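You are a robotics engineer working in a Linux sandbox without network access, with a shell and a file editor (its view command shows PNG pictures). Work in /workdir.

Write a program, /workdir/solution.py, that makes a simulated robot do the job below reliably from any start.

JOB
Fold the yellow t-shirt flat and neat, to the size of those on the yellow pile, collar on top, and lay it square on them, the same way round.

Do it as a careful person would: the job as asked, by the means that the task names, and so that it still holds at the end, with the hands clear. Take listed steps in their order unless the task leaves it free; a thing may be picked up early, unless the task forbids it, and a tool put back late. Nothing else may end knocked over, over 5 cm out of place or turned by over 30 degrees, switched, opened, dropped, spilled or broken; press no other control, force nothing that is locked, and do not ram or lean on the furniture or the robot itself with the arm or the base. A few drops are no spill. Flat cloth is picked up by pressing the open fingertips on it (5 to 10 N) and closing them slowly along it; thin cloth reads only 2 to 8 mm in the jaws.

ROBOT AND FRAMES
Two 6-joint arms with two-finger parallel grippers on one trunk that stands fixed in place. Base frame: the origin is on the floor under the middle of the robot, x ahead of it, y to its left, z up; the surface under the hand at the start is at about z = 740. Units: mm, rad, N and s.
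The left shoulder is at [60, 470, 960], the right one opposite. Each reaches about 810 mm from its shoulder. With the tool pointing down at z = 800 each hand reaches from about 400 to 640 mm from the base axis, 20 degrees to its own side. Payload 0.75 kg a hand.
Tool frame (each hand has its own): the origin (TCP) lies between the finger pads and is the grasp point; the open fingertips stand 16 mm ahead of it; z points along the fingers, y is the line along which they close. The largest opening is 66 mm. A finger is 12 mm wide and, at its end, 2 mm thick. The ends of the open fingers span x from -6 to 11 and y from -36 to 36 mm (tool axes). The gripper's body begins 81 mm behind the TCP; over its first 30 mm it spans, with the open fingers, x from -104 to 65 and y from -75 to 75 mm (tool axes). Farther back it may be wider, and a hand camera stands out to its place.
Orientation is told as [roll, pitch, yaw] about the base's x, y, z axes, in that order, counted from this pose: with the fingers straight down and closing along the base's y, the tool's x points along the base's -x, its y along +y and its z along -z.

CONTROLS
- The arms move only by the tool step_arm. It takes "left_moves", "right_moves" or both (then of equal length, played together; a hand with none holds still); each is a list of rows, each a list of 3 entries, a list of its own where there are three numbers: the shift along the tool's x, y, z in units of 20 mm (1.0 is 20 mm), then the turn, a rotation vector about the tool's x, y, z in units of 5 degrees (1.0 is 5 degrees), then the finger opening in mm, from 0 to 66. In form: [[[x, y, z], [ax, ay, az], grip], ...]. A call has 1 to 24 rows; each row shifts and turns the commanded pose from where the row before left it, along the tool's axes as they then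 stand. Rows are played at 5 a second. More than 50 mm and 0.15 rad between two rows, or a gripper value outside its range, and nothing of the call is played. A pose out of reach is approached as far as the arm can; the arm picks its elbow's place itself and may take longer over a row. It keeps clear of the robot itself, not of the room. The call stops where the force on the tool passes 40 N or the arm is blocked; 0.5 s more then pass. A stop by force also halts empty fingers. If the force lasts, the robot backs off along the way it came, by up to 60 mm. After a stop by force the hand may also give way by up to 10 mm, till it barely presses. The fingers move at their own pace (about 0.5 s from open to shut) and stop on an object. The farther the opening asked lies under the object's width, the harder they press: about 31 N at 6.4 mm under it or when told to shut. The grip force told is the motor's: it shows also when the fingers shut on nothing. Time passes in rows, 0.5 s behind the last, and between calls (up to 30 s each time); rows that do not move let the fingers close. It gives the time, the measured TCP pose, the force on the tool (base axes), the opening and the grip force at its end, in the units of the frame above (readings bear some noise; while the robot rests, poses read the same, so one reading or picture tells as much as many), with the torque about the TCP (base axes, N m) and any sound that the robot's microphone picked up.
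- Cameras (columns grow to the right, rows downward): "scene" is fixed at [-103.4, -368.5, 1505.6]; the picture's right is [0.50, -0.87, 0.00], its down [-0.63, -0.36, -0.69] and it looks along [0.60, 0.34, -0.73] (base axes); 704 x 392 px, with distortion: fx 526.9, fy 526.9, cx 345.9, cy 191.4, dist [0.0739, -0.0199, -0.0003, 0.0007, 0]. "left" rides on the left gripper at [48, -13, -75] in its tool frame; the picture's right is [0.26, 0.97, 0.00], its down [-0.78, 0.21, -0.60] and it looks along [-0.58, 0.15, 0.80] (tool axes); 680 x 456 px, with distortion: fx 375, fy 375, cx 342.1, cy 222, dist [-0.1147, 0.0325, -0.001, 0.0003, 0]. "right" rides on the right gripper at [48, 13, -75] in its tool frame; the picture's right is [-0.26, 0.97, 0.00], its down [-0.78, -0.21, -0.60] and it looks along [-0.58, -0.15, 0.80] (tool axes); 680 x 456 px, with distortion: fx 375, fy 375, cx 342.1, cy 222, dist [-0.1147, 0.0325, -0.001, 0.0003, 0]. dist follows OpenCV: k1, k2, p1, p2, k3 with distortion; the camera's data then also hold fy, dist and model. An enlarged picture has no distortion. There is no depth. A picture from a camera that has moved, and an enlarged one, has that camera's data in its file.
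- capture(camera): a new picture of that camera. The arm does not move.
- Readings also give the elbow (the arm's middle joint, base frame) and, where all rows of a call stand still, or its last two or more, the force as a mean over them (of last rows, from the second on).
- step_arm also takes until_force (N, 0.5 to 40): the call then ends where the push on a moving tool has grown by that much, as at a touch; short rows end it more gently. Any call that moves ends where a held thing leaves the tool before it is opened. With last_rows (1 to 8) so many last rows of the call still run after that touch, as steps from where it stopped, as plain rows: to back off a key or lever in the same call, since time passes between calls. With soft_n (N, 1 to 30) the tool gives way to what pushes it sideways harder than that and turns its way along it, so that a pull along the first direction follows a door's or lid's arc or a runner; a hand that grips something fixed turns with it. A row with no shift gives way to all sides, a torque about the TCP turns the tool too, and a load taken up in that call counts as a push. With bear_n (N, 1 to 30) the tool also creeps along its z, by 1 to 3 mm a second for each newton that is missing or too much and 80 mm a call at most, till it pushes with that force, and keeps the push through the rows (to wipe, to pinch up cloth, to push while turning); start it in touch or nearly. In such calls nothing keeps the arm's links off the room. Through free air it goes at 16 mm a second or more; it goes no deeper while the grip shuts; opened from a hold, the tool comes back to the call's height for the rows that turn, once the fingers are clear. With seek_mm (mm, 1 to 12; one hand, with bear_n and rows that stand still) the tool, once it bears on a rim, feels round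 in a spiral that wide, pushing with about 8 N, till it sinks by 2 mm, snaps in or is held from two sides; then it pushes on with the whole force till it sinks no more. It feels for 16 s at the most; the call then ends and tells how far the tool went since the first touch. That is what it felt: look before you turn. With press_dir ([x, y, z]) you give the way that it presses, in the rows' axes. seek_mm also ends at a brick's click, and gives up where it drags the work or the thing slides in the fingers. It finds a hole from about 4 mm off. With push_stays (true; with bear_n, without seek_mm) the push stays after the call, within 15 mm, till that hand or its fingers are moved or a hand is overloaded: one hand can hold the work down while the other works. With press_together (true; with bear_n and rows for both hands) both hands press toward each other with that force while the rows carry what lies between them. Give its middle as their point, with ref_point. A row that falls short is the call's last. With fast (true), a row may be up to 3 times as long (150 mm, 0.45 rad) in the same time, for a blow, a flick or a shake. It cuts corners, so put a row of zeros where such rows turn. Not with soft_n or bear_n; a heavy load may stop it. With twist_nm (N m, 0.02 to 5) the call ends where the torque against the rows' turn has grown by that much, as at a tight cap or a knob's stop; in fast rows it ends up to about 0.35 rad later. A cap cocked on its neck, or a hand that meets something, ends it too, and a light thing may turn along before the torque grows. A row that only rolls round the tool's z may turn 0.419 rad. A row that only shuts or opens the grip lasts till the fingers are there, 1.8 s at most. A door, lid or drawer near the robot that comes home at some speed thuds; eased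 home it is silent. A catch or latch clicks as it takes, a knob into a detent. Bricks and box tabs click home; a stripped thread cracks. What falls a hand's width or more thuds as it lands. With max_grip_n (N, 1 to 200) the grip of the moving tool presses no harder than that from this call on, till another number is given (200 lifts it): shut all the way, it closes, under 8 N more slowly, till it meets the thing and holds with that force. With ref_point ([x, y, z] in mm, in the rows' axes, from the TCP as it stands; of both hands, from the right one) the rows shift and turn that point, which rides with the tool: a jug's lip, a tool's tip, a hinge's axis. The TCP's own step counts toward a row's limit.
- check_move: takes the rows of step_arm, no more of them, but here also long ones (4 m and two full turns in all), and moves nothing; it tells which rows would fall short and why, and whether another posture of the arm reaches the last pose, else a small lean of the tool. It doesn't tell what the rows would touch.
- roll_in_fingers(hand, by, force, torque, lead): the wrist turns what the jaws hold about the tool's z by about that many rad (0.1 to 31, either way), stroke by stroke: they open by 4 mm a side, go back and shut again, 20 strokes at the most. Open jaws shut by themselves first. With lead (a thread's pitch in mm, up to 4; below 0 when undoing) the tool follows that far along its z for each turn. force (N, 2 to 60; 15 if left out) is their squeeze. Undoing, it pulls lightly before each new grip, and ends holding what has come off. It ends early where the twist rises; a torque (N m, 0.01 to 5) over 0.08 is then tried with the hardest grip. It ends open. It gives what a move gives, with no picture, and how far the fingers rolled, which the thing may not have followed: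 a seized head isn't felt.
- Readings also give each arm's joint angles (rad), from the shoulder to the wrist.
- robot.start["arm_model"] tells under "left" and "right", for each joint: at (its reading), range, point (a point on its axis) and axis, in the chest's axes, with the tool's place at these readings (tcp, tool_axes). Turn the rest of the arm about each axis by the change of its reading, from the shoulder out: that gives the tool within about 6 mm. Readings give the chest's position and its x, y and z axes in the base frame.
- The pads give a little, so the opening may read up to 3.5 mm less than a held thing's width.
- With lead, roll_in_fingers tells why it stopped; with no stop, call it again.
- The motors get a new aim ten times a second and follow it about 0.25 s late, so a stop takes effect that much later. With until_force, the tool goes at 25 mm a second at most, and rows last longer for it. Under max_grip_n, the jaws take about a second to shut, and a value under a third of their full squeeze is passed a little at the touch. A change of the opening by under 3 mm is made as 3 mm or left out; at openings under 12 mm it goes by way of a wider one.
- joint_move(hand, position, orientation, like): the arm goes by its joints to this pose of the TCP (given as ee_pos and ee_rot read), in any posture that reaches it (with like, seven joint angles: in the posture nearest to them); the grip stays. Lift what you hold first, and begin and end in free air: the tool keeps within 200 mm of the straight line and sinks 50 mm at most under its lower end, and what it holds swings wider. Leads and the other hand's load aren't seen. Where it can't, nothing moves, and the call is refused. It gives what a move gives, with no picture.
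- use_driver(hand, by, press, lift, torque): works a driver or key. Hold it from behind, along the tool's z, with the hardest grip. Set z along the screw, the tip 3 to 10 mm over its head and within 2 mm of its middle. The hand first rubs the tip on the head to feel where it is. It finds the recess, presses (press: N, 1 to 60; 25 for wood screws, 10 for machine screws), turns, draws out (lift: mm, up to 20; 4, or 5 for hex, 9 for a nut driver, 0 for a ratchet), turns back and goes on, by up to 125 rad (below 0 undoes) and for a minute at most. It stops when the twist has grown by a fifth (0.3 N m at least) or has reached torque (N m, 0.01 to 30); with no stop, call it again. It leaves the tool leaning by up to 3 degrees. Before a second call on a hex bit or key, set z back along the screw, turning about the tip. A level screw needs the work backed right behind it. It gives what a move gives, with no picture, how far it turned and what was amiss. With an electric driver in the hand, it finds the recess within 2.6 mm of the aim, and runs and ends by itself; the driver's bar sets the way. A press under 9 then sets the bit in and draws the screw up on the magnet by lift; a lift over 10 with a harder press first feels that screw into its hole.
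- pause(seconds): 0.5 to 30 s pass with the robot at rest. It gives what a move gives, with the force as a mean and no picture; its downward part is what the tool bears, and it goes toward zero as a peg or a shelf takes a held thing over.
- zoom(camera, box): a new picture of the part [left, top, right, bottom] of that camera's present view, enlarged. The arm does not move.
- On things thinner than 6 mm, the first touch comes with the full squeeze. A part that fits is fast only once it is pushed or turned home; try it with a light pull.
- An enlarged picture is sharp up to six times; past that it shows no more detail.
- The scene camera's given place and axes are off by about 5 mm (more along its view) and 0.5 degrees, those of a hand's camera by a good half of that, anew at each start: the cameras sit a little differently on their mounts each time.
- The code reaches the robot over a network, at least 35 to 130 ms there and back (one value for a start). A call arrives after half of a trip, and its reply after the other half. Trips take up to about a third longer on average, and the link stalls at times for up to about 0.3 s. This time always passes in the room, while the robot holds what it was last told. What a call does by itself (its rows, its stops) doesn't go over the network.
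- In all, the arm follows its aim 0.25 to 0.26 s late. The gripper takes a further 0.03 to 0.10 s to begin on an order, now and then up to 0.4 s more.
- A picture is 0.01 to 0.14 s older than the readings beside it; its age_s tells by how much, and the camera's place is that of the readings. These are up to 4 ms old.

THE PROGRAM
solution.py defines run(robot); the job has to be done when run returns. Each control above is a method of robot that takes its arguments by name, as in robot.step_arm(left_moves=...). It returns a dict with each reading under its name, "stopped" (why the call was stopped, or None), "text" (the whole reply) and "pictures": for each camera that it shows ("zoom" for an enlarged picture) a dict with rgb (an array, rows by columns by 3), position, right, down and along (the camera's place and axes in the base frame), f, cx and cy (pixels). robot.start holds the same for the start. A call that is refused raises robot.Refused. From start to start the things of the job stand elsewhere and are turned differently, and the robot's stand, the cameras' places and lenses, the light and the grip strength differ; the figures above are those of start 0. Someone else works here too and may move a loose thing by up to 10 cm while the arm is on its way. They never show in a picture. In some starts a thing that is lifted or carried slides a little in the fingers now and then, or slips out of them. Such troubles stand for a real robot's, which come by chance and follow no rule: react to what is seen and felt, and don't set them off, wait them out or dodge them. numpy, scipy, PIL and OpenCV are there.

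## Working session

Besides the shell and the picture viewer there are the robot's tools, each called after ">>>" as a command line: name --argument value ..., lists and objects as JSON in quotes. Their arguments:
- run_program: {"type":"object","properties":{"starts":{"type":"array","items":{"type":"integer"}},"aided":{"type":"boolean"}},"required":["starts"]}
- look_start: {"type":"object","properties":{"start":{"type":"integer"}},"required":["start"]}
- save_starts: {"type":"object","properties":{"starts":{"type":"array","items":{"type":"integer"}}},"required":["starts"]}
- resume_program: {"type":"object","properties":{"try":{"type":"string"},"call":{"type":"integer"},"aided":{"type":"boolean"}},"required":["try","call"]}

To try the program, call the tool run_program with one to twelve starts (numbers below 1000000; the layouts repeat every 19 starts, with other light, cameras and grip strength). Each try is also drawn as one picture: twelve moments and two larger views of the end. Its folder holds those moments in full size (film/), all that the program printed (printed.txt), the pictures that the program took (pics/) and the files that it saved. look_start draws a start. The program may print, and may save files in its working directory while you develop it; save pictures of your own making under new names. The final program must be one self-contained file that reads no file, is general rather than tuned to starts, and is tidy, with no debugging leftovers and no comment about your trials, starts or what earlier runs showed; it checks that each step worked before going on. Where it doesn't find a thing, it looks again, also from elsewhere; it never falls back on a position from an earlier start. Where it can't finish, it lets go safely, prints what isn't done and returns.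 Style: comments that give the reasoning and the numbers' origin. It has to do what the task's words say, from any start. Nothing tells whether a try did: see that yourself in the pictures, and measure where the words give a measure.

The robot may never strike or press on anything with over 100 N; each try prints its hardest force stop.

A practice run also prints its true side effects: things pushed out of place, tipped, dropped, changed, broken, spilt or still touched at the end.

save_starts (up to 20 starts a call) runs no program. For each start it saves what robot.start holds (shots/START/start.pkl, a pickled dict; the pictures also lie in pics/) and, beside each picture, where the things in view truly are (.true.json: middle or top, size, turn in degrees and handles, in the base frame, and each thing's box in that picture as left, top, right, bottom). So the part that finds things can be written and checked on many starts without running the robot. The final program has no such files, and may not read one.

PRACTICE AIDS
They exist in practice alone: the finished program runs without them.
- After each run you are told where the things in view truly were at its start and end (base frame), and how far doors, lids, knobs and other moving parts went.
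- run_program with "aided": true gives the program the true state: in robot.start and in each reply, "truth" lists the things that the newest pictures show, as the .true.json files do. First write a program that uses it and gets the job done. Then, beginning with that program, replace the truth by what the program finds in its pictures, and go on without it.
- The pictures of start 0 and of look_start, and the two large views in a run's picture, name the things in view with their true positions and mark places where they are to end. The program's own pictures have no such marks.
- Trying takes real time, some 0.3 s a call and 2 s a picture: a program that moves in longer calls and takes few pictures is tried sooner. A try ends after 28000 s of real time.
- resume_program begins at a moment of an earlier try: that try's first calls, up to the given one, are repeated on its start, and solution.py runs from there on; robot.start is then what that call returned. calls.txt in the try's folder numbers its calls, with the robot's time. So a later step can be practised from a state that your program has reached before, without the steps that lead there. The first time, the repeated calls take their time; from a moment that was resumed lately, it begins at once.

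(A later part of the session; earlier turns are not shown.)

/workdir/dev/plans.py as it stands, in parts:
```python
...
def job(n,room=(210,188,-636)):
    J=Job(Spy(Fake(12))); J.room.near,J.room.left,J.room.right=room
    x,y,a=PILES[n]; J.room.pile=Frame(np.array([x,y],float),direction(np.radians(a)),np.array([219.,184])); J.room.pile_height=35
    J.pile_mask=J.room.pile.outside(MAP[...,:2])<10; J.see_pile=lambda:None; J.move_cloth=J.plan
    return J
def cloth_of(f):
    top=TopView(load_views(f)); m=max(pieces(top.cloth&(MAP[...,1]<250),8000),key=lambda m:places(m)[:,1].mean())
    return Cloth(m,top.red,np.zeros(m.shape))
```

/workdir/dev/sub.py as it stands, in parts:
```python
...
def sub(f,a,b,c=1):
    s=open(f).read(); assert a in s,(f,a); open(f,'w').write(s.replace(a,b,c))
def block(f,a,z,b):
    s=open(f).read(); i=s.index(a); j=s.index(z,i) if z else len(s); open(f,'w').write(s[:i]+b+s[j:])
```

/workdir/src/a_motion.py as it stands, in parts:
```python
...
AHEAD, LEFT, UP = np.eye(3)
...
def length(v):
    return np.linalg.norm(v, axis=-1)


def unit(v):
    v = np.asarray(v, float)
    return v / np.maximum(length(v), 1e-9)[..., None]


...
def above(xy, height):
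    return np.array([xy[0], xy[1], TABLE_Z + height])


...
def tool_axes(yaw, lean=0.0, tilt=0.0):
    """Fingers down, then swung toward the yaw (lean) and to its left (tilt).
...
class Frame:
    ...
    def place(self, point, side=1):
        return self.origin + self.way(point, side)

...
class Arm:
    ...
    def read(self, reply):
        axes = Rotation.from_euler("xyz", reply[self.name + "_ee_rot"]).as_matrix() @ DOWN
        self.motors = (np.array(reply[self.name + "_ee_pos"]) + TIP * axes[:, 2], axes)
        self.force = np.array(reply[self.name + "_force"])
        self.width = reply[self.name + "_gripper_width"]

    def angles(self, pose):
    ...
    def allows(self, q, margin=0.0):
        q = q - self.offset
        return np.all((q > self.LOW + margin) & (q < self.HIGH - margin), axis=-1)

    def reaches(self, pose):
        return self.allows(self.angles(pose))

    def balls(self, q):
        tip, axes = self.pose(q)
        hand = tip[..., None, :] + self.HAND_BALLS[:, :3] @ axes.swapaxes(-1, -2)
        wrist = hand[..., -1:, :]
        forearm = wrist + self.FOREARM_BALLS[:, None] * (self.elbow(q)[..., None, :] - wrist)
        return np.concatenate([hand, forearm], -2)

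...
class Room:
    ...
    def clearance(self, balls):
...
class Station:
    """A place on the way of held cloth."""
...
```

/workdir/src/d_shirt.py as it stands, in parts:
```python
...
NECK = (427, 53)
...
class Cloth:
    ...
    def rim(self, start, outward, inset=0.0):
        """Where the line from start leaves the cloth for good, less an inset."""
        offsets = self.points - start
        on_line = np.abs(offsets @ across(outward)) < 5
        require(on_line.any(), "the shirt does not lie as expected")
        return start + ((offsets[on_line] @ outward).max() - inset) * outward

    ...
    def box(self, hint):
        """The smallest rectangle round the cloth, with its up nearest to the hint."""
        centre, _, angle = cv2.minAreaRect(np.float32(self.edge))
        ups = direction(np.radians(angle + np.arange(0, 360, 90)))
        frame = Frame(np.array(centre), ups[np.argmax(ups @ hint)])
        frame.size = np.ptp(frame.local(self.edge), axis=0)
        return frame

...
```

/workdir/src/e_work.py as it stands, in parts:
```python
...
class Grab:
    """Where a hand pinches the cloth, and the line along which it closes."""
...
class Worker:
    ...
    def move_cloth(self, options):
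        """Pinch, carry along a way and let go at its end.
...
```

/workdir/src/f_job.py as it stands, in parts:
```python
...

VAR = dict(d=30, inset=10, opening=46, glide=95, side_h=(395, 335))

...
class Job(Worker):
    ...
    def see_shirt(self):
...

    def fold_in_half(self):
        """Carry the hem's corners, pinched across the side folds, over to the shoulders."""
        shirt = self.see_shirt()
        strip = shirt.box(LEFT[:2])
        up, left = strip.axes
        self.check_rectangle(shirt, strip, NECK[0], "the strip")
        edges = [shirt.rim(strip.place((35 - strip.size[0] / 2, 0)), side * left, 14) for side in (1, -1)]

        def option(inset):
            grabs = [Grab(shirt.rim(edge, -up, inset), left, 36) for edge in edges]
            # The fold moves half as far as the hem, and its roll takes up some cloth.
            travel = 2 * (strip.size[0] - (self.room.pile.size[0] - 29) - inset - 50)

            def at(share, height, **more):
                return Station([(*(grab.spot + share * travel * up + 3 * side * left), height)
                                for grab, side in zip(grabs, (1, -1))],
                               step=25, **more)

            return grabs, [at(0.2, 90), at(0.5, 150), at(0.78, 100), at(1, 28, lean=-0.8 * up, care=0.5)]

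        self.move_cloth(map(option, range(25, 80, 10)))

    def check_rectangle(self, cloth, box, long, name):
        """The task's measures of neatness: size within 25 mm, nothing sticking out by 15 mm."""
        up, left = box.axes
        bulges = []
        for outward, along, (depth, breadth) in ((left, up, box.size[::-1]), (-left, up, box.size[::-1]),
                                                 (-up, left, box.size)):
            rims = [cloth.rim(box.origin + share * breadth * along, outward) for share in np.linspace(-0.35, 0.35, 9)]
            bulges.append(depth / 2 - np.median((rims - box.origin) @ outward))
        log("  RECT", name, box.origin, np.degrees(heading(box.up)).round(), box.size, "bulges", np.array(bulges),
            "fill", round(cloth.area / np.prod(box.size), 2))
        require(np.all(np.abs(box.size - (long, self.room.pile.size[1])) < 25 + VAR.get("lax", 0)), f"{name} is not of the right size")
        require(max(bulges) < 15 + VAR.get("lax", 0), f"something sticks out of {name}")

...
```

```bash
cd /workdir && cat dev/dbg.py dev/which.py dev/h1.py dev/plans.py dev/state.py dev/sub.py dev/tops.py dev/crops.py dev/show.py mk.sh; ls runs | tail -30; df -h . | tail -1
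```

```text
# ---- development only
import pickle, time, traceback
LOGF=None
def log(*a):
    global LOGF
    if LOGF is None: LOGF=open('log.txt','w')
    with np.printoptions(precision=1,suppress=True,legacy='1.25'): print(*a,file=LOGF,flush=True)
class Spy:
    def __init__(s,robot):
        s.r=robot; s.start=robot.start; s.Refused=robot.Refused; s.t0=time.time(); s.truth=None; s.pile=None; s.motion=None; s.note(robot.start); s.n=0
        if 'arm_model' not in s.start:
            s.start=dict(robot.pause(seconds=0.5) if 'left_ee_pos' not in s.start else s.start)
            s.start['arm_model']={h:{'point':[[60,470*g,0]]*3+[[60,470*g,305.9]]*2+[[360,470*g,305.9]]*2,'tcp':[559.8,470*g,305.9]} for h,g in(('left',1),('right',-1))}
    def note(s,r):
        for t in r.get('truth') or []:
            if t['name']=='yellow t-shirt': s.truth=t
            if t['name'].startswith('folded') and t['centre'][2]>762: s.pile=t
    def __getattr__(s,name):
        def f(**k):
            s.n+=1
            try: r=getattr(s.r,name)(**k)
            except s.Refused as e: log(f'  #{s.n} REFUSED',e); raise
            s.note(r)
            if 'left_ee_pos' in r:
                s.last=r; txt=f"  #{s.n} rows {len(k.get('left_moves',[]))} t {r['t']} real {time.time()-s.t0:.0f}"
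                for a in s.motion.arms if s.motion else []:
                    a.read(r); e=a.motors[0]-a.sent[0]
                    txt+=' | %s at %s err %s F %s w %s'%(a.name[0],a.actual[0].round().astype(int),e.round().astype(int),np.round(r[a.name+'_force']).astype(int),a.width)
                log(txt)
                for l in r['text'].split('\n'):
                    if l and not l.startswith(('t:','left_','right_','chest','left joints allow','right joints allow')): log('     >',l)
            return r
        return f
    def tell(s,tag=''):
        if s.truth: log('TRUTH',tag,{k:v for k,v in s.truth.items() if k not in('name','box')})
def mosaic(views,height=3.0,low=(120,-700),high=(820,320),cell=1.0,centre=None):
    pts=grid(low,high,cell,TABLE_Z); pts[...,2]+=height; acc=np.zeros(pts.shape,np.float32); W=np.zeros(pts.shape[:2],np.float32)
    for v in views:
        y,r,t=v.colours(); m=cv2.morphologyEx(np.uint8(y|r|t),cv2.MORPH_CLOSE,np.ones((25,25)))
        m[[0,-1]]=0; m[:,[0,-1]]=0
        px=v.pixels(pts); w=cv2.remap(np.minimum(cv2.distanceTransform(m,cv2.DIST_L2,3),25)/25+0.02,px,None,1)**4
        d=np.float32(v.position-pts); w=w*(d[...,2]/np.linalg.norm(d,axis=-1))**12*(1 if v.arm else 0.02)
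        acc+=w[...,None]*cv2.remap(v.rgb,px,None,1); W+=w
    return np.uint8(acc/np.maximum(W,1e-20)[...,None])
NSAVE=[0]; LAST={}
PX=lambda p:np.int32(np.round((np.asarray(p,float)[...,:2]-[120,-700])[...,::-1]))
def save_top(top,tag,lines=(),dots=(),height=3.0,relief=None):
    NSAVE[0]+=1; LAST['name']=f'top{NSAVE[0]:02d}_{tag}.jpg'; LAST['im']=np.ascontiguousarray(mosaic(top.views,height)[...,::-1])
    draw(lines,dots); dump_views(top.views,f'views{NSAVE[0]:02d}')
    if relief is not None:
        im=cv2.applyColorMap(np.uint8(np.clip((relief+5)/55,0,1)*255),cv2.COLORMAP_TURBO); im[relief==0]=200
        cv2.imwrite(f'rel{NSAVE[0]:02d}.jpg',cv2.resize(im,None,fx=2,fy=2)[40:740,40:1060][::-1,::-1])
def draw(lines=(),dots=(),colour=(255,0,0),closed=True,thick=1):
    if not LAST: return
    for l in lines: cv2.polylines(LAST['im'],[PX(l)],closed,colour,thick)
    for d in dots: cv2.circle(LAST['im'],tuple(PX(d).tolist()),4,(255,0,255),-1)
    cv2.imwrite(LAST['name'],LAST['im'][::-1,::-1],[1,92])
def dump_views(views,name):
    pickle.dump([dict({k:x for k,x in v.__dict__.items() if k not in('masks',)},arm=v.arm.name if v.arm else None,rgb=cv2.imencode('.jpg',v.rgb,[1,97])[1]) for v in views],open(name+'.pkl','wb'))
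_wp=Worker.plan
def _m(self,options):
    r=_wp(self,options); grabs=r[0]
    log('MOVE',[(a.name[0],g.spot,np.degrees(heading(g.closing)).round()) for a,g in grabs.items()])
    draw([[g.spot-g.opening/2*unit(g.closing),g.spot+g.opening/2*unit(g.closing)] for g in grabs.values()],colour=(0,120,0),thick=2)
    return r
Worker.plan=_m
import inspect
def caller(): return [f.function for f in inspect.stack() if f.function.split('_')[0] in('spread','fold','turn','tow','square','prepare','take')][-1].replace('fold_','')[:6]
_look=Worker.look
def _l(self,stops,height=3.0): self.top=_look(self,stops,height); self.toph=height; return self.top
Worker.look=_l
def seen(self,C,tag,base=0):
    log('LOOK',NSAVE[0]+1,tag,'area %.2f print %.2f'%(C.area/FLAT_AREA,C.print_share),'H',np.percentile(C.heights,[5,25,50,75,95])-base,'call',self.robot.n,'middle',C.centre)
    H=np.zeros(C.mask.shape); H[C.mask]=C.heights-base+1e-3
    save_top(self.top,tag,[C.edge],self.robot.truth['own_corners'] if self.robot.truth else (),self.toph,H); self.robot.tell(tag); return C
_ss=Job.see_shirt; Job.see_shirt=lambda self:seen(self,_ss(self),caller())
_st=Job.see_stack
def _s(self):
    C=seen(self,_st(self),'pile',self.room.pile_height); draw([self.room.pile.corners()],colour=(0,0,255)); log('  pile truth',self.robot.pile and (self.robot.pile['centre'],self.robot.pile['yaw']+90)); return C
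Job.see_stack=_s
_sp=Job.see_pile
def _q(self):
    try: _sp(self)
    finally: dump_views(self.top.views,'pileviews')
    log('PILE',self.room.pile.origin,np.degrees(heading(self.room.pile.up)).round(1),self.room.pile.size,round(self.room.pile_height,1),'truth',self.robot.pile and (self.robot.pile['centre'],self.robot.pile['yaw']+90))
Job.see_pile=_q
_fs=Cloth.flat_shape
def _f(self):
    F=_fs(self); log('  fit agreement %.2f'%self.agreement(F.place(dotted(SHAPE))),F.up); draw([F.place(SHAPE)],colour=(0,0,255)); return F
Cloth.flat_shape=_f
_cal=Worker.calibrate
def _c(self,t,v):
    q=_cal(self,t,v); log('cal',t,round(q,2),[np.degrees(a.offset) for a in self.arms]); pickle.dump([(a.offset,a.mount) for a in self.arms],open('offsets.pkl','wb')); return q
Worker.calibrate=_c
_plan=Motion.plan
def _p(self,arms,closings,stations):
    t=time.process_time()
    try: poses,cost=_plan(self,arms,closings,stations)
    except Unreachable as e: log('  unreachable',e,np.array(stations[-1].tips).round().tolist()); raise
    log('  plan cost %.2f cpu %.1f'%(cost,time.process_time()-t),[(a.name[0],'off',np.degrees(wrap(heading(poses[0][a][1][:,1])-heading(c),np.pi)).round(),'z0',poses[0][a][1][:2,2],'z1',poses[-1][a][1][:2,2]) for a,c in zip(arms,closings)],'to',np.array(stations[-1].tips).round().astype(int).tolist())
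    return poses,cost
Motion.plan=_p
FILM=[0,0]
_play=Motion.play
def _pl(self,rows,fast=False):
    if not FILM[0] or len(rows)<10 or not any(g==0 for _,g in rows[0].values()): return _play(self,rows,fast)
    for i in range(0,len(rows),FILM[0]):
        _play(self,rows[i:i+FILM[0]],fast); snap(self)
def snap(M):
    p=M.robot.capture(camera='scene')['pictures']['scene']; FILM[1]+=1
    cv2.imwrite(f'snap{FILM[1]:02d}.jpg',np.ascontiguousarray(p['rgb'][...,::-1]))
Motion.play=_pl
PILES={0: (367, -454, 3), 1: (511, -392, -27), 2: (388, -379, 6), 3: (459, -454, -33), 4: (343, -504, 20), 5: (522, -367, -13), 6: (487, -441, -28), 7: (462, -498, -19), 8: (360, -464, -26), 9: (369, -387, 11), 10: (334, -489, 5), 11: (341, -536, 9), 12: (346, -441, 31), 13: (529, -413, -11), 14: (413, -460, 6), 15: (484, -454, -9), 16: (408, -484, 4), 17: (495, -438, -9), 18: (503, -366, 12)}
def which(J): return min(PILES,key=lambda k:length(J.room.pile.origin-PILES[k][:2])+abs(np.degrees(heading(J.room.pile.up))-PILES[k][2]))
WATCH=(above((300,120),330),tool_axes(np.radians(-62)+np.pi,-1.75))
def side_snap(W):
    p=W.robot.capture(camera='left')['pictures']['left']; FILM[1]+=1
    cv2.imwrite(f'snap{FILM[1]:02d}.jpg',np.ascontiguousarray(p['rgb'][70:340,125:555,::-1]))
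def main(robot,f):
    robot=Spy(robot); J=Job(robot); robot.motion=J.motion
    try:
        if 'restore' in globals(): restore(J)
        else: J.prepare()
        log('Room',list(vars(J.room).values())[:3]); pickle.dump(dict(off=[(a.offset,a.mount) for a in J.arms],room=list(vars(J.room).values())[:3],pile=list(vars(J.room.pile).values()),h=J.room.pile_height,hull=cv2.convexHull(np.float32(places(J.pile_mask)))[:,0]),open('state.pkl','wb'))
        f(J)
    except Exception as e: log(traceback.format_exc()); print(repr(e)[:100])
def steps(J,names):
    for name in names:
        for k in range(3):
            try:
                FILM[0]={'turn_over':8,'tow_onto_pile':6}.get(name,0); getattr(J,name)(); break
            except Unreachable: raise
            except Interrupted as e: log('INTERRUPTED',name,e)
        FILM[0]=0
ALL=['spread_and_fold_first_side','fold_second_side','fold_in_half','turn_over','tow_onto_pile','square_up']
ORDER=[0,1,2,3,4,5,6,7,12,13,14,15,8,9,10,11,16,17,18]
def go(J):
    n=which(J); k=ORDER.index(n)
    VAR.update(lax=30,d=(16,30,44)[k%3],**(dict(inset=10,opening=46),dict(inset=22,opening=62))[k//3%2]); log('VAR',n,VAR)
    steps(J,ALL)
def run(robot): main(robot,go)
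exec(open('/workdir/dev/off.py').read()); exec(open('/workdir/dev/which.py').read())
from fake import Fake
exec([l for l in open('/workdir/dev/runway.py') if l.startswith('ROOM')][0]) if any(l.startswith('ROOM') for l in open('/workdir/dev/runway.py')) else None
def job(n,room=(210,188,-636)):
    J=Job(Spy(Fake(12))); J.room.near,J.room.left,J.room.right=room
    x,y,a=PILES[n]; J.room.pile=Frame(np.array([x,y],float),direction(np.radians(a)),np.array([219.,184])); J.room.pile_height=35
    J.pile_mask=J.room.pile.outside(MAP[...,:2])<10; J.see_pile=lambda:None; J.move_cloth=J.plan
    return J
def cloth_of(f):
    top=TopView(load_views(f)); m=max(pieces(top.cloth&(MAP[...,1]<250),8000),key=lambda m:places(m)[:,1].mean())
    return Cloth(m,top.red,np.zeros(m.shape))
import sys,pickle,numpy as np
d=pickle.load(open(f'/workdir/runs/{sys.argv[1]}/state.pkl','rb')); L=lambda x:np.round(np.array(x,float),5).tolist()
open('/workdir/dev/st.py','w').write(f'''
def restore(J):
    for a,(o,m) in zip(J.arms,{L(d['off'])}): a.offset=np.array(o); a.mount=np.array(m)
    J.room.near,J.room.left,J.room.right={L(d['room'])}
    J.room.pile=Frame(*np.array({L(d['pile'])})); J.room.pile_height={L(d['h'])}
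    J.pile_mask=cv2.fillPoly(np.zeros(MAP.shape[:2],np.uint8),[np.int32(to_cells({L(d['hull'])}))],1)>0
''')
A='src/a_motion.py'; B='src/b_camera.py'; C='src/c_top.py'; D='src/d_shirt.py'; W='src/e_work.py'; F='src/f_job.py'
def sub(f,a,b,c=1):
    s=open(f).read(); assert a in s,(f,a); open(f,'w').write(s.replace(a,b,c))
def block(f,a,z,b):
    s=open(f).read(); i=s.index(a); j=s.index(z,i) if z else len(s); open(f,'w').write(s[:i]+b+s[j:])
import sys,glob,os; sys.path.insert(0,'/workdir/dev')
from vis import *
# usage: tops.py RUN [pattern] [cols] [width] [crop]
runs=sorted(glob.glob('/workdir/runs/%s*'%sys.argv[1]) if '_' not in sys.argv[1] else sum([glob.glob('/workdir/runs/'+a) for a in sys.argv[1].split(',')],[]),key=lambda r:(r.split('_')[0],len(r),r))
pat=sys.argv[2] if len(sys.argv)>2 else 'top*.jpg'
n=int(sys.argv[3]) if len(sys.argv)>3 else 0
W=int(sys.argv[4]) if len(sys.argv)>4 else 1800
crop=sys.argv[5] if len(sys.argv)>5 else 'w'
rows=[[f for p in pat.split(',') for f in sorted(glob.glob(r+'/'+p))] for r in runs]
cols=n or max(map(len,rows)); ims=[]
for r,fs in zip(runs,rows):
    for f in fs:
        m=cv2.imread(f)
        if m.shape[1]==1020: m={'w':m[20:680,40:700],'p':m[130:660,490:],'a':m}[crop]
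        s=(W//cols)/m.shape[1]; m=cv2.resize(m,None,fx=s,fy=s,interpolation=cv2.INTER_AREA)
        ims.append(cv2.putText(m,r.split('start')[-1]+':'+os.path.basename(f)[:-4].replace('top',''),(4,14),0,0.5,(0,0,255),1))
    if not n and ims: ims+=[ims[0]*0]*(cols-len(fs))
cv2.imwrite('/workdir/pics/a.jpg',tile(ims,cols),[1,90]); print(len(ims))
import sys,glob,os,re; sys.path.insert(0,'/workdir/dev')
from vis import *
# usage: crops.py RUN 'pat[:n],...' cell [mm] [groups per row]: crops centred on the outlined cloth
runs=sorted(glob.glob('/workdir/runs/%s*'%sys.argv[1]) if '_' not in sys.argv[1] else sum([glob.glob('/workdir/runs/'+a) for a in sys.argv[1].split(',')],[]),key=lambda r:(r.split('_')[0],len(r),r))
cell=int(sys.argv[3]); mm=int(sys.argv[4]) if len(sys.argv)>4 else 360; G=int(sys.argv[5]) if len(sys.argv)>5 else 1
ims=[]
for r in runs:
    row=[]
    for p in sys.argv[2].split(','):
        p,i=(p.split(':')+['-1'])[:2]; fs=sorted(glob.glob(f'{r}/top*{p}*.jpg'))
        try: f=fs[int(i)]
        except IndexError: row.append(np.zeros((cell,cell,3),np.uint8)); continue
        m=cv2.imread(f); t=open(r+'/log.txt').read(); t=t[t.index('LOOK %d '%int(os.path.basename(f)[3:5])):]
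        q=re.search(r"(?:'centre':|middle) \[ *(-?[\d.]+),? +(-?[\d.]+)",t); c=(819-float(q[1]),319-float(q[2]))
        m=cv2.resize(cv2.getRectSubPix(m,(mm,mm),(float(c[1]),float(c[0]))),(cell,cell),interpolation=cv2.INTER_AREA)
        row.append(cv2.putText(m,r.split('start')[-1]+':'+os.path.basename(f)[3:-4],(4,14),0,0.5,(0,0,255),1))
    if any(m.any() for m in row): ims+=row
n=len(row)*G; cv2.imwrite('/workdir/pics/a.jpg',tile(ims+[ims[0]*0]*(-len(ims)%n),n),[1,90])
import sys,glob,os; sys.path.insert(0,'/workdir/dev')
from vis import *
# usage: show.py [RUN] : top views + reliefs on top, snaps below
r=sorted(glob.glob('/workdir/runs/%s*'%(sys.argv[1] if len(sys.argv)>1 else '')))[-1]
def lab(m,f): return cv2.putText(np.ascontiguousarray(m),os.path.basename(f)[:-4],(4,14),0,0.5,(0,0,255),1)
ims=[]
for f in sorted(glob.glob(r+'/top*.jpg'))[-3:]+sorted(glob.glob(r+'/rel*.jpg'))[-1:]:
    m=cv2.imread(f); pile='pile' in f or ('rel' in f and 'pile' in sorted(glob.glob(r+'/top*.jpg'))[-1])
    m=m[130:650,500:] if pile else m[100:660,80:640]
    ims.append(lab(cv2.resize(m,(400,400),interpolation=cv2.INTER_AREA),f))
out=[tile(ims+[np.zeros((400,400,3),np.uint8)]*(4-len(ims)),4)]
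sn=[lab(cv2.resize(cv2.imread(f),(400,250),interpolation=cv2.INTER_AREA),f) for f in sorted(glob.glob(r+'/snap*.jpg'))]
if sn: out.append(tile(sn+[sn[0]*0]*(-len(sn)%4),4))
cv2.imwrite('/workdir/pics/a.jpg',np.vstack(out),[1,92])
print(os.path.basename(r)); 
for l in open(r+'/log.txt'):
    if not l.startswith(('TRUTH','Room')) and not (l.count('w 65')+l.count('w 66')==2 and len(sys.argv)<3): print(l.rstrip()[:170])
#!/bin/sh
cd /workdir && cat src/*.py dev/dbg.py dev/which.py "$@" > solution.py
017_start5
018_start5
019_start5
020_start5
021_start5
022_start5
023_start0
023_start1
023_start12
023_start13
023_start14
023_start15
023_start2
023_start3
023_start4
023_start5
023_start6
023_start7
024_start0
024_start1
024_start12
024_start13
024_start14
024_start15
024_start2
024_start3
024_start4
024_start5
024_start6
024_start7
/dev/vda        252G  3.7G   78G   5% /
```

```bash
cd /workdir && python3 dev/crops.py 023 'in_hal' 440 560 4 && grep -h "RECT the strip" runs/023*/log.txt runs/024*/log.txt
```

```text
  RECT the strip [374.  -14.7] 89.0 [434.3 180.3] bulges [ 1.7 10.1  1.9] fill 0.91
  RECT the strip [366.8 -35.1] 90.0 [449.6 176.2] bulges [ 1.5 12.7  7.8] fill 0.89
  RECT the strip [372. -16.] 90.0 [436. 176.] bulges [ 0. 10.  2.] fill 0.93
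  RECT the strip [434.6 -27.2] 91.0 [443.1 325.1] bulges [ 5.6 87.1  5. ] fill 0.74
  RECT the strip [362. -23.] 90.0 [438. 160.] bulges [2. 2. 2.] fill 0.95
  RECT the strip [362. -21.] 90.0 [446. 168.] bulges [2. 2. 0.] fill 0.94
  RECT the strip [371. -13.] 90.0 [438. 174.] bulges [6. 6. 4.] fill 0.92
  RECT the strip [365.2 -24.9] 89.0 [440.8 166.7] bulges [1.6 2.9 1.6] fill 0.95
  RECT the strip [368. -20.] 90.0 [436. 168.] bulges [6. 2. 6.] fill 0.93
  RECT the strip [365.6 -11.8] 86.0 [433.3 178.9] bulges [11.4  2.6  3.2] fill 0.9
  RECT the strip [365.8 -23.2] 86.0 [432.  179.3] bulges [13.3  5.5  1.1] fill 0.89
  RECT the strip [365.2 -20.1] 89.0 [439.2 161.1] bulges [1.2 2.7 3.3] fill 0.96
  RECT the strip [365.  -31.2] 90.0 [430.  167.9] bulges [5.7 5.4 1.9] fill 0.93
  RECT the strip [361.9 -24.5] 89.0 [438.7 168.4] bulges [2.3 2.8 1.7] fill 0.95
  RECT the strip [372.7 -16.3] 91.0 [439.6 176.1] bulges [1.3 7.6 3.9] fill 0.93
  RECT the strip [369. -24.] 90.0 [440. 178.] bulges [ 2. 10.  4.] fill 0.91
  RECT the strip [364.8 -17.8] 90.0 [436.3 172.2] bulges [5.3 7.4 6. ] fill 0.88
  RECT the strip [367. -29.] 90.0 [438. 174.] bulges [ 2. 10.  2.] fill 0.91
```

View /workdir/pics/a.jpg

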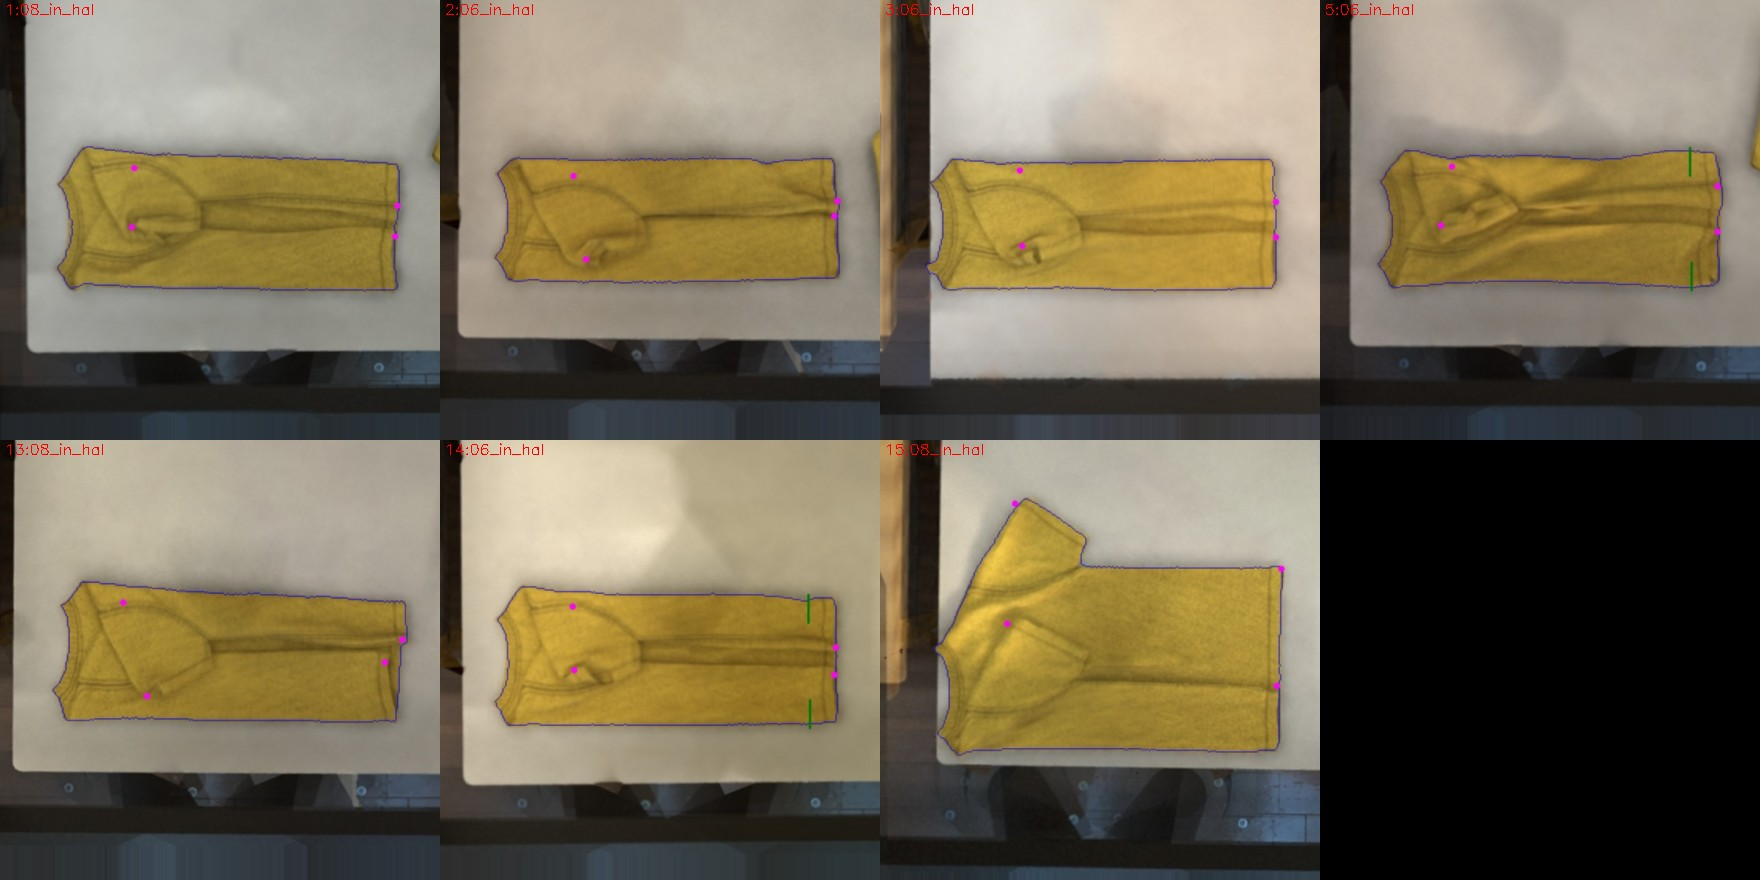

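View /workdir/start0/pics/000_scene.png

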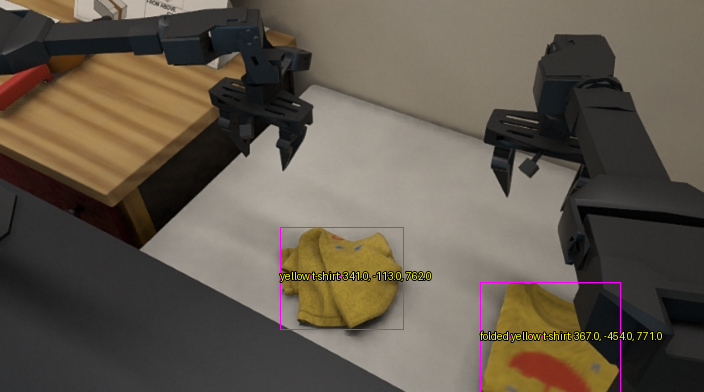

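```bash
cd /workdir && grep -H "LOOK.*in_hal" runs/023*/log.txt runs/024*/log.txt | cut -c1-150; grep -H "^Room" runs/024*/log.txt; cat dev/off.py; cp -r src old/src_024
```

```text
runs/023_start1/log.txt:LOOK 8 in_hal area 0.52 print 0.00 H [ 0.8  6.1 10.5 14.5 17.6] call 176
runs/023_start13/log.txt:LOOK 8 in_hal area 0.51 print 0.00 H [ 8.5 11.7 14.5 18.9 25.8] call 170
runs/023_start14/log.txt:LOOK 6 in_hal area 0.52 print 0.00 H [ 2.8  7.9 11.4 14.6 19.6] call 141
runs/023_start15/log.txt:LOOK 8 in_hal area 0.77 print 0.00 H [-0.5  5.5  8.9 11.8 18.4] call 152
runs/023_start2/log.txt:LOOK 6 in_hal area 0.48 print 0.00 H [ 6.9  9.6 13.3 17.8 24.6] call 134
runs/023_start3/log.txt:LOOK 6 in_hal area 0.51 print 0.00 H [ 6.3 13.9 16.9 19.7 26.8] call 135
runs/023_start5/log.txt:LOOK 6 in_hal area 0.51 print 0.00 H [ 1.4  8.4 11.4 14.3 18.9] call 140
runs/024_start0/log.txt:LOOK 7 in_hal area 0.51 print 0.00 H [ 8.9 12.5 15.4 17.8 26.5] call 152
runs/024_start1/log.txt:LOOK 6 in_hal area 0.49 print 0.00 H [ 4.5  6.8 10.9 14.5 23.4] call 146
runs/024_start12/log.txt:LOOK 7 in_hal area 0.51 print 0.00 H [ 0.6  3.   6.3 10.8 21.3] call 172
runs/024_start13/log.txt:LOOK 6 in_hal area 0.50 print 0.00 H [10.4 14.6 17.5 21.1 27.5] call 138
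runs/024_start14/log.txt:LOOK 6 in_hal area 0.49 print 0.00 H [ 6.  10.4 13.6 17.5 23.5] call 142
runs/024_start15/log.txt:LOOK 6 in_hal area 0.49 print 0.00 H [ 8.2 11.9 18.9 23.7 30. ] call 139
runs/024_start2/log.txt:LOOK 6 in_hal area 0.51 print 0.00 H [ 7.4 11.1 14.4 18.2 22.2] call 138
runs/024_start3/log.txt:LOOK 6 in_hal area 0.52 print 0.00 H [ 5.4  8.4 17.5 26.2 35.3] call 138
runs/024_start4/log.txt:LOOK 7 in_hal area 0.52 print 0.00 H [-0.3  5.7 10.  13.2 19.4] call 164
runs/024_start6/log.txt:LOOK 8 in_hal area 0.48 print 0.00 H [ 6.6 13.6 16.7 20.6 26.8] call 178
runs/024_start7/log.txt:LOOK 6 in_hal area 0.50 print 0.00 H [ 6.3 11.4 14.5 17.6 25.2] call 143
runs/024_start0/log.txt:Room [174.0, 242.0, -634.0]
runs/024_start1/log.txt:Room [206.0, 240.0, -638.0]
runs/024_start12/log.txt:Room [176.0, 244.0, -636.0]
runs/024_start13/log.txt:Room [212.0, 240.0, -642.0]
runs/024_start14/log.txt:Room [212.0, 242.0, -638.0]
runs/024_start15/log.txt:Room [256.0, 186.0, -690.0]
runs/024_start2/log.txt:Room [212.0, 240.0, -640.0]
runs/024_start3/log.txt:Room [170.0, 194.0, -688.0]
runs/024_start4/log.txt:Room [174.0, 188.0, -690.8]
runs/024_start5/log.txt:Room [210.0, 240.0, -638.0]
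runs/024_start6/log.txt:Room [180.0, 188.0, -692.0]
runs/024_start7/log.txt:Room [176.0, 188.0, -688.0]
import sys,pickle,glob,os; sys.path.insert(0,'/workdir/dev')
exec(''.join(open(f).read() for f in sorted(glob.glob('/workdir/src/*.py'))+['/workdir/dev/dbg.py']))
from vis import tile
def log(*a):
    with np.printoptions(precision=1,suppress=True,legacy="1.25"): print(*a)
def load_views(f):
    out=[]
    for d in pickle.load(open(f,'rb')):
        v=View.__new__(View); v.__dict__.update(d); v.rgb=cv2.imdecode(d['rgb'],1); out.append(v)
    return out
```

```bash
cd /workdir && python3 - <<'E'
exec(open('dev/sub.py').read())
block(F,'    def fold_in_half(self):','    def check_rectangle','''    def fold_in_half(self):
        """Carry the shoulders over to the hem, which brings the front and the collar on top."""
        shirt = self.see_shirt()
        strip = shirt.box(LEFT[:2])
        up, left = strip.axes
        self.check_rectangle(shirt, strip, NECK[0], "the strip")
        hem = shirt.rim(strip.origin, -up)

        def option(sides):
            edges = [shirt.rim(strip.place((strip.size[0] / 2 - 45, 0)), side * left, VAR["d"]) for side in sides]
            grabs = [Grab(shirt.rim(edge, up, VAR["inset"]), unit(up + VAR["diag"] * side * left), VAR["opening"])
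                     for edge, side in zip(edges, sides)]
            reach = [(grab.spot - hem) @ up for grab in grabs]
            fold = (np.mean(reach) + VAR["short"]) / 2

            def at(share, height, **more):
                return Station([(*(grab.spot - share * 2 * (far - fold) * up + 3 * side * left), height)
                                for grab, side, far in zip(grabs, sides, reach)], step=25, **more)

            peak = VAR["peak"]
            return grabs, [at(0.2, 0.65 * peak), at(0.5, peak), at(0.8, 0.7 * peak), at(1, 24, lean=0.8 * up, care=0.5)]

        self.move_cloth(map(option, VAR["sides"]))

''')
sub(F,'VAR = dict(d=30, inset=10, opening=46, glide=95, side_h=(395, 335))','VAR = dict(d=12, inset=14, opening=36, diag=0, short=30, peak=110, sides=((1, -1), (-1, 1)), glide=50, side_h=(395, 375))')
E
cat > /tmp/t.py <<'E'
exec(open('/workdir/dev/plans.py').read())
for n,v,room in((2,6,(212,240,-640)),(3,6,(170,194,-688)),(1,8,(206,240,-638)),(14,6,(212,242,-638))):
    J=job(n,room); C=cloth_of(f'runs/023_start{n}/views{v:02d}.pkl'); J.see_shirt=lambda:C
    for s in ((1,-1),(-1,1)):
        VAR['sides']=[s]
        try: J.fold_in_half()
        except Exception as e: print(repr(e))
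E
python3 /tmp/t.py
```

```text
  RECT the strip [362. -23.] 90.0 [438. 160.] bulges [2. 2. 2.] fill 0.95
  unreachable the right hand cannot follow the cloth's way [[295.0, -208.0, 24.0], [431.0, -212.0, 24.0]]
Unreachable('the cloth is out of reach')
  RECT the strip [362. -23.] 90.0 [438. 160.] bulges [2. 2. 2.] fill 0.95
  unreachable the left hand cannot follow the cloth's way [[431.0, -212.0, 24.0], [295.0, -208.0, 24.0]]
Unreachable('the cloth is out of reach')
  RECT the strip [362. -21.] 90.0 [446. 168.] bulges [2. 2. 0.] fill 0.94
  unreachable the right hand cannot follow the cloth's way [[291.0, -218.0, 24.0], [437.0, -210.0, 24.0]]
Unreachable('the cloth is out of reach')
  RECT the strip [362. -21.] 90.0 [446. 168.] bulges [2. 2. 0.] fill 0.94
  unreachable the left hand cannot follow the cloth's way [[437.0, -210.0, 24.0], [291.0, -218.0, 24.0]]
Unreachable('the cloth is out of reach')
  RECT the strip [372.5 -15.4] 89.0 [432.6 180.5] bulges [3.5 8.6 2.4] fill 0.92
  unreachable the right hand cannot follow the cloth's way [[292.0, -205.0, 24.0], [450.0, -191.0, 24.0]]
Unreachable('the cloth is out of reach')
  RECT the strip [372.5 -15.4] 89.0 [432.6 180.5] bulges [3.5 8.6 2.4] fill 0.92
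  unreachable the left hand cannot follow the cloth's way [[450.0, -191.0, 24.0], [292.0, -205.0, 24.0]]
Unreachable('the cloth is out of reach')
  RECT the strip [372. -16.] 90.0 [436. 176.] bulges [ 0. 10.  2.] fill 0.93
  unreachable the right hand cannot follow the cloth's way [[293.0, -211.0, 24.0], [451.0, -197.0, 24.0]]
Unreachable('the cloth is out of reach')
  RECT the strip [372. -16.] 90.0 [436. 176.] bulges [ 0. 10.  2.] fill 0.93
  unreachable the left hand cannot follow the cloth's way [[451.0, -197.0, 24.0], [293.0, -211.0, 24.0]]
Unreachable('the cloth is out of reach')
```

```bash
cd /workdir && cat > /tmp/t.py <<'E'
exec(open('/workdir/dev/plans.py').read())
J=job(2,(212,240,-640))
def feas(arm,p,press=True):
    out={}
    for cl in range(0,180,15):
        ls=[]
        for flip in (0,np.pi):
            yaw=np.radians(cl)+np.pi/2+flip
            for lean in range(-80,81,10):
                ax=tool_axes(yaw,np.radians(lean)); tip=above(p,0)
                q=arm.angles((tip,ax))
                if arm.allows(q,0.03) and arm.reaches((tip-12*UP,ax)) and arm.reaches((tip+80*UP,ax)) and J.room.clearance(arm.balls(q))>10: ls.append(lean*(1 if flip==0 else -1))
        if ls: out[cl]=(min(ls),max(ls))
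    return out
for p in ((431,165),(431,120),(431,80),(400,120),(295,165),(295,120)):
    print('R',p,round(length(np.array(p)-(60,-470))),feas(J.right,p))
for p in ((431,-210),(431,-160),(295,-210),(295,-250),(270,-250)):
    print('L',p,round(length(np.array(p)-(60,470))),feas(J.left,p))
E
python3 /tmp/t.py
```

```text
R (431, 165) 735 {}
R (431, 120) 697 {135: (-40, -40), 150: (-40, -40), 165: (-40, -40)}
R (431, 80) 663 {0: (30, 40), 105: (-40, -40), 120: (-40, -30), 135: (-40, -30), 150: (-30, -30), 165: (-40, -30)}
R (400, 120) 681 {0: (40, 40), 120: (-40, -40), 135: (-40, -30), 150: (-40, -30), 165: (-40, -30)}
R (295, 165) 677 {0: (30, 40), 15: (40, 40), 135: (-30, -30), 150: (-30, -30), 165: (-40, -30)}
R (295, 120) 635 {0: (20, 40), 15: (20, 40), 30: (30, 40), 105: (-30, -30), 120: (-30, -20), 135: (-30, -20), 150: (-30, -20), 165: (-30, -20)}
L (431, -210) 775 {}
L (431, -160) 731 {}
L (295, -210) 719 {}
L (295, -250) 757 {}
L (270, -250) 750 {}
```

```bash
cd /workdir && python3 - <<'E'
exec(open('dev/sub.py').read())
block(F,'            reach = [(grab.spot - hem)','        self.move_cloth(map(option, VAR','''            reach = np.mean([(grab.spot - hem) @ up for grab in grabs])

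            def at(place, height, **more):   # place: from the hem toward the collar
                return Station([(*(grab.spot + (place - reach) * up + 3 * side * left), height)
                                for grab, side in zip(grabs, sides)], step=25, **more)

            peak, end = VAR["peak"], VAR["short"] + VAR["drag"]
            return grabs, [at(reach + VAR["t"], VAR["H"]), at(0.5 * reach + 0.5 * end, peak), at(0.2 * reach + 0.8 * end, 0.7 * peak),
                           at(end, 24, lean=0.8 * up, care=0.5)]

''')
sub(F,'peak=110, sides=((1, -1), (-1, 1))','peak=110, t=20, H=170, drag=105, sides=((-1, 1), (1, -1))')
E
cat > /tmp/t.py <<'E'
exec(open('/workdir/dev/plans.py').read())
for n,v,room in((2,6,(212,240,-640)),(3,6,(170,194,-688)),(1,8,(206,240,-638)),(14,6,(212,242,-638))):
    J=job(n,room); C=cloth_of(f'runs/023_start{n}/views{v:02d}.pkl'); J.see_shirt=lambda:C; J.check_rectangle=lambda *a:0
    for s in ((1,-1),(-1,1)):
        VAR['sides']=[s]
        try: J.fold_in_half()
        except Exception as e: pass
E
python3 /tmp/t.py; python3 dev/show.py 013 | head -20
```

```text
  unreachable the right hand cannot follow the cloth's way [[295.0, -107.0, 24.0], [431.0, -103.0, 24.0]]
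  plan cost 6.72 cpu 1.6 [('l', 'off', -30.0, 'z0', array([-0.3,  0.2]), 'z1', array([ 0.1, -0.5])), ('r', 'off', 65.0, 'z0', array([0.2, 0.5]), 'z1', array([0.3, 0.2]))] to [[431, -103, 24], [295, -107, 24]]
MOVE [('l', array([428., 176.]), 90.0), ('r', array([298., 172.]), 90.0)]
  unreachable the right hand cannot follow the cloth's way [[291.0, -105.0, 24.0], [437.0, -113.0, 24.0]]
  unreachable the right hand cannot follow the cloth's way [[437.0, -113.0, 24.0], [291.0, -105.0, 24.0]]
  unreachable the right hand cannot follow the cloth's way [[294.0, -83.0, 24.0], [452.0, -103.0, 24.0]]
  plan cost 6.42 cpu 1.3 [('l', 'off', -15.0, 'z0', array([-0.2,  0. ]), 'z1', array([ 0.4, -0.4])), ('r', 'off', 65.0, 'z0', array([0.3, 0.6]), 'z1', array([0.3, 0.2]))] to [[452, -103, 24], [294, -83, 24]]
MOVE [('l', array([454.1, 166. ]), 89.0), ('r', array([302.6, 186.1]), 89.0)]
  unreachable the right hand cannot follow the cloth's way [[293.0, -92.0, 24.0], [451.0, -106.0, 24.0]]
  plan cost 6.50 cpu 1.3 [('l', 'off', -15.0, 'z0', array([-0.2,  0. ]), 'z1', array([ 0.4, -0.4])), ('r', 'off', 65.0, 'z0', array([0.3, 0.6]), 'z1', array([0.3, 0.2]))] to [[451, -106, 24], [293, -92, 24]]
MOVE [('l', array([448., 166.]), 90.0), ('r', array([296., 180.]), 90.0)]
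013_start5
LOOK 1 strip area 72236 red 0 H [ 1.9  7.6 12.5 16.8 25. ] call 6
length 406.17016210088366
MOVE ['left', 'right'] [(array([446.9, 157.1]), 70.0), (array([314.5, 162.9]), 113.0)] to [[457.0, -103.0, 28.0], [319.0, -97.0, 28.0]]
  plan cost 4.10 cpu 1.6 [('l', 'off', 0.0, 'z0', array([ 0., -0.]), 'z1', array([ 0.1, -0.6])), ('r', 'off', 15.0, 'z0', array([0.5, 0.4]), 'z1', array([0.4, 0.1]))]
  #7 rows 18 t 241.2 real 14 | l at [443 153 830] err [-4 -4 10] F [0 1 2] w 40.0 | r at [317 157 828] err [ 3 -6  8] F [ -2 -11   3] w 39.7
  #8 rows 2 t 242.2 real 15 | l at [445 151 776] err [-2 -6 11] F [ 1 -2  2] w 40.0 | r at [318 158 771] err [ 3 -5  6] F [-2 -8  2] w 39.7
  #9 rows 3 t 243.4 real 19 | l at [450 156 743] err [ 1 -7 14] F [ 1 -2  5] w 40.0 | r at [316 166 746] err [ 4 -1 13] F [ -3 -11   6] w 39.7
  #10 rows 1 t 244.2 real 22 | l at [450 155 742] err [ 1 -7 15] F [-1  1  8] w 40.0 | r at [316 168 746] err [ 5  0 15] F [ -3 -11   8] w 39.7
  #11 rows 8 t 246.4 real 33 | l at [448 153 742] err [  0 -10  13] F [-2 -1  8] w 1.9 | r at [321 169 746] err [10  1 13] F [1 5 5] w 6.4
  #12 rows 2 t 247.9 real 40 | l at [442 158 752] err [-5  0 -3] F [ 4 -4 -4] w 1.9 | r at [319 158 747] err [ 5 -5 -8] F [ 4 13 -6] w 3.2
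  #13 rows 4 t 249.3 real 47 | l at [443 134 818] err [-6  0 -7] F [ 1  0 -4] w 1.9 | r at [317 135 817] err [ 4 -5 -8] F [ 5 14 -3] w 3.2
  #15 rows 4 t 250.8 real 56 | l at [448 111 891] err [-4  1 -9] F [ 0  1 -4] w 1.9 | r at [318 114 891] err [  5  -2 -10] F [ 4 11 -2] w 3.2
  #17 rows 4 t 252.3 real 66 | l at [447  85 972] err [-5 -2 -9] F [ 0  0 -4] w 1.9 | r at [314  90 967] err [  1  -3 -14] F [ 1  2 -5] w 3.2
  #19 rows 4 t 253.8 real 75 | l at [447  45 942] err [-6  1  6] F [-8  8 -2] w 1.6 | r at [316  48 931] err [ 1 -1 -5] F [ 4 10  0] w 3.2
  #21 rows 4 t 255.3 real 84 | l at [449 -11 894] err [-6 -1  6] F [-9 10 -1] w 1.6 | r at [318  -9 884] err [ 2 -4 -4] F [ 4 11 -1] w 3.2
  #23 rows 4 t 256.8 real 93 | l at [453 -61 835] err [-3  0  9] F [-6  6  2] w 1.6 | r at [321 -59 824] err [ 3 -3 -1] F [ 4  9 -4] w 3.2
  #25 rows 3 t 258.2 real 102 | l at [ 455 -104  781] err [-3 -2 12] F [ 2 -2  2] w 1.6 | r at [325 -95 779] err [ 6  2 11] F [0 2 3] w 3.2
  #27 rows 7 t 260.3 real 115 | l at [446 -82 864] err [ -7   0 -12] F [ 2 -3 -3] w 29.8 | r at [ 307 -107  874] err [ 2 -7 -6] F [ 0  0 -4] w 30.4
LOOK 2 packet area 44144 red 2148 H [ 9.2 20.5 27.3 32.3 39.4] call 34
```

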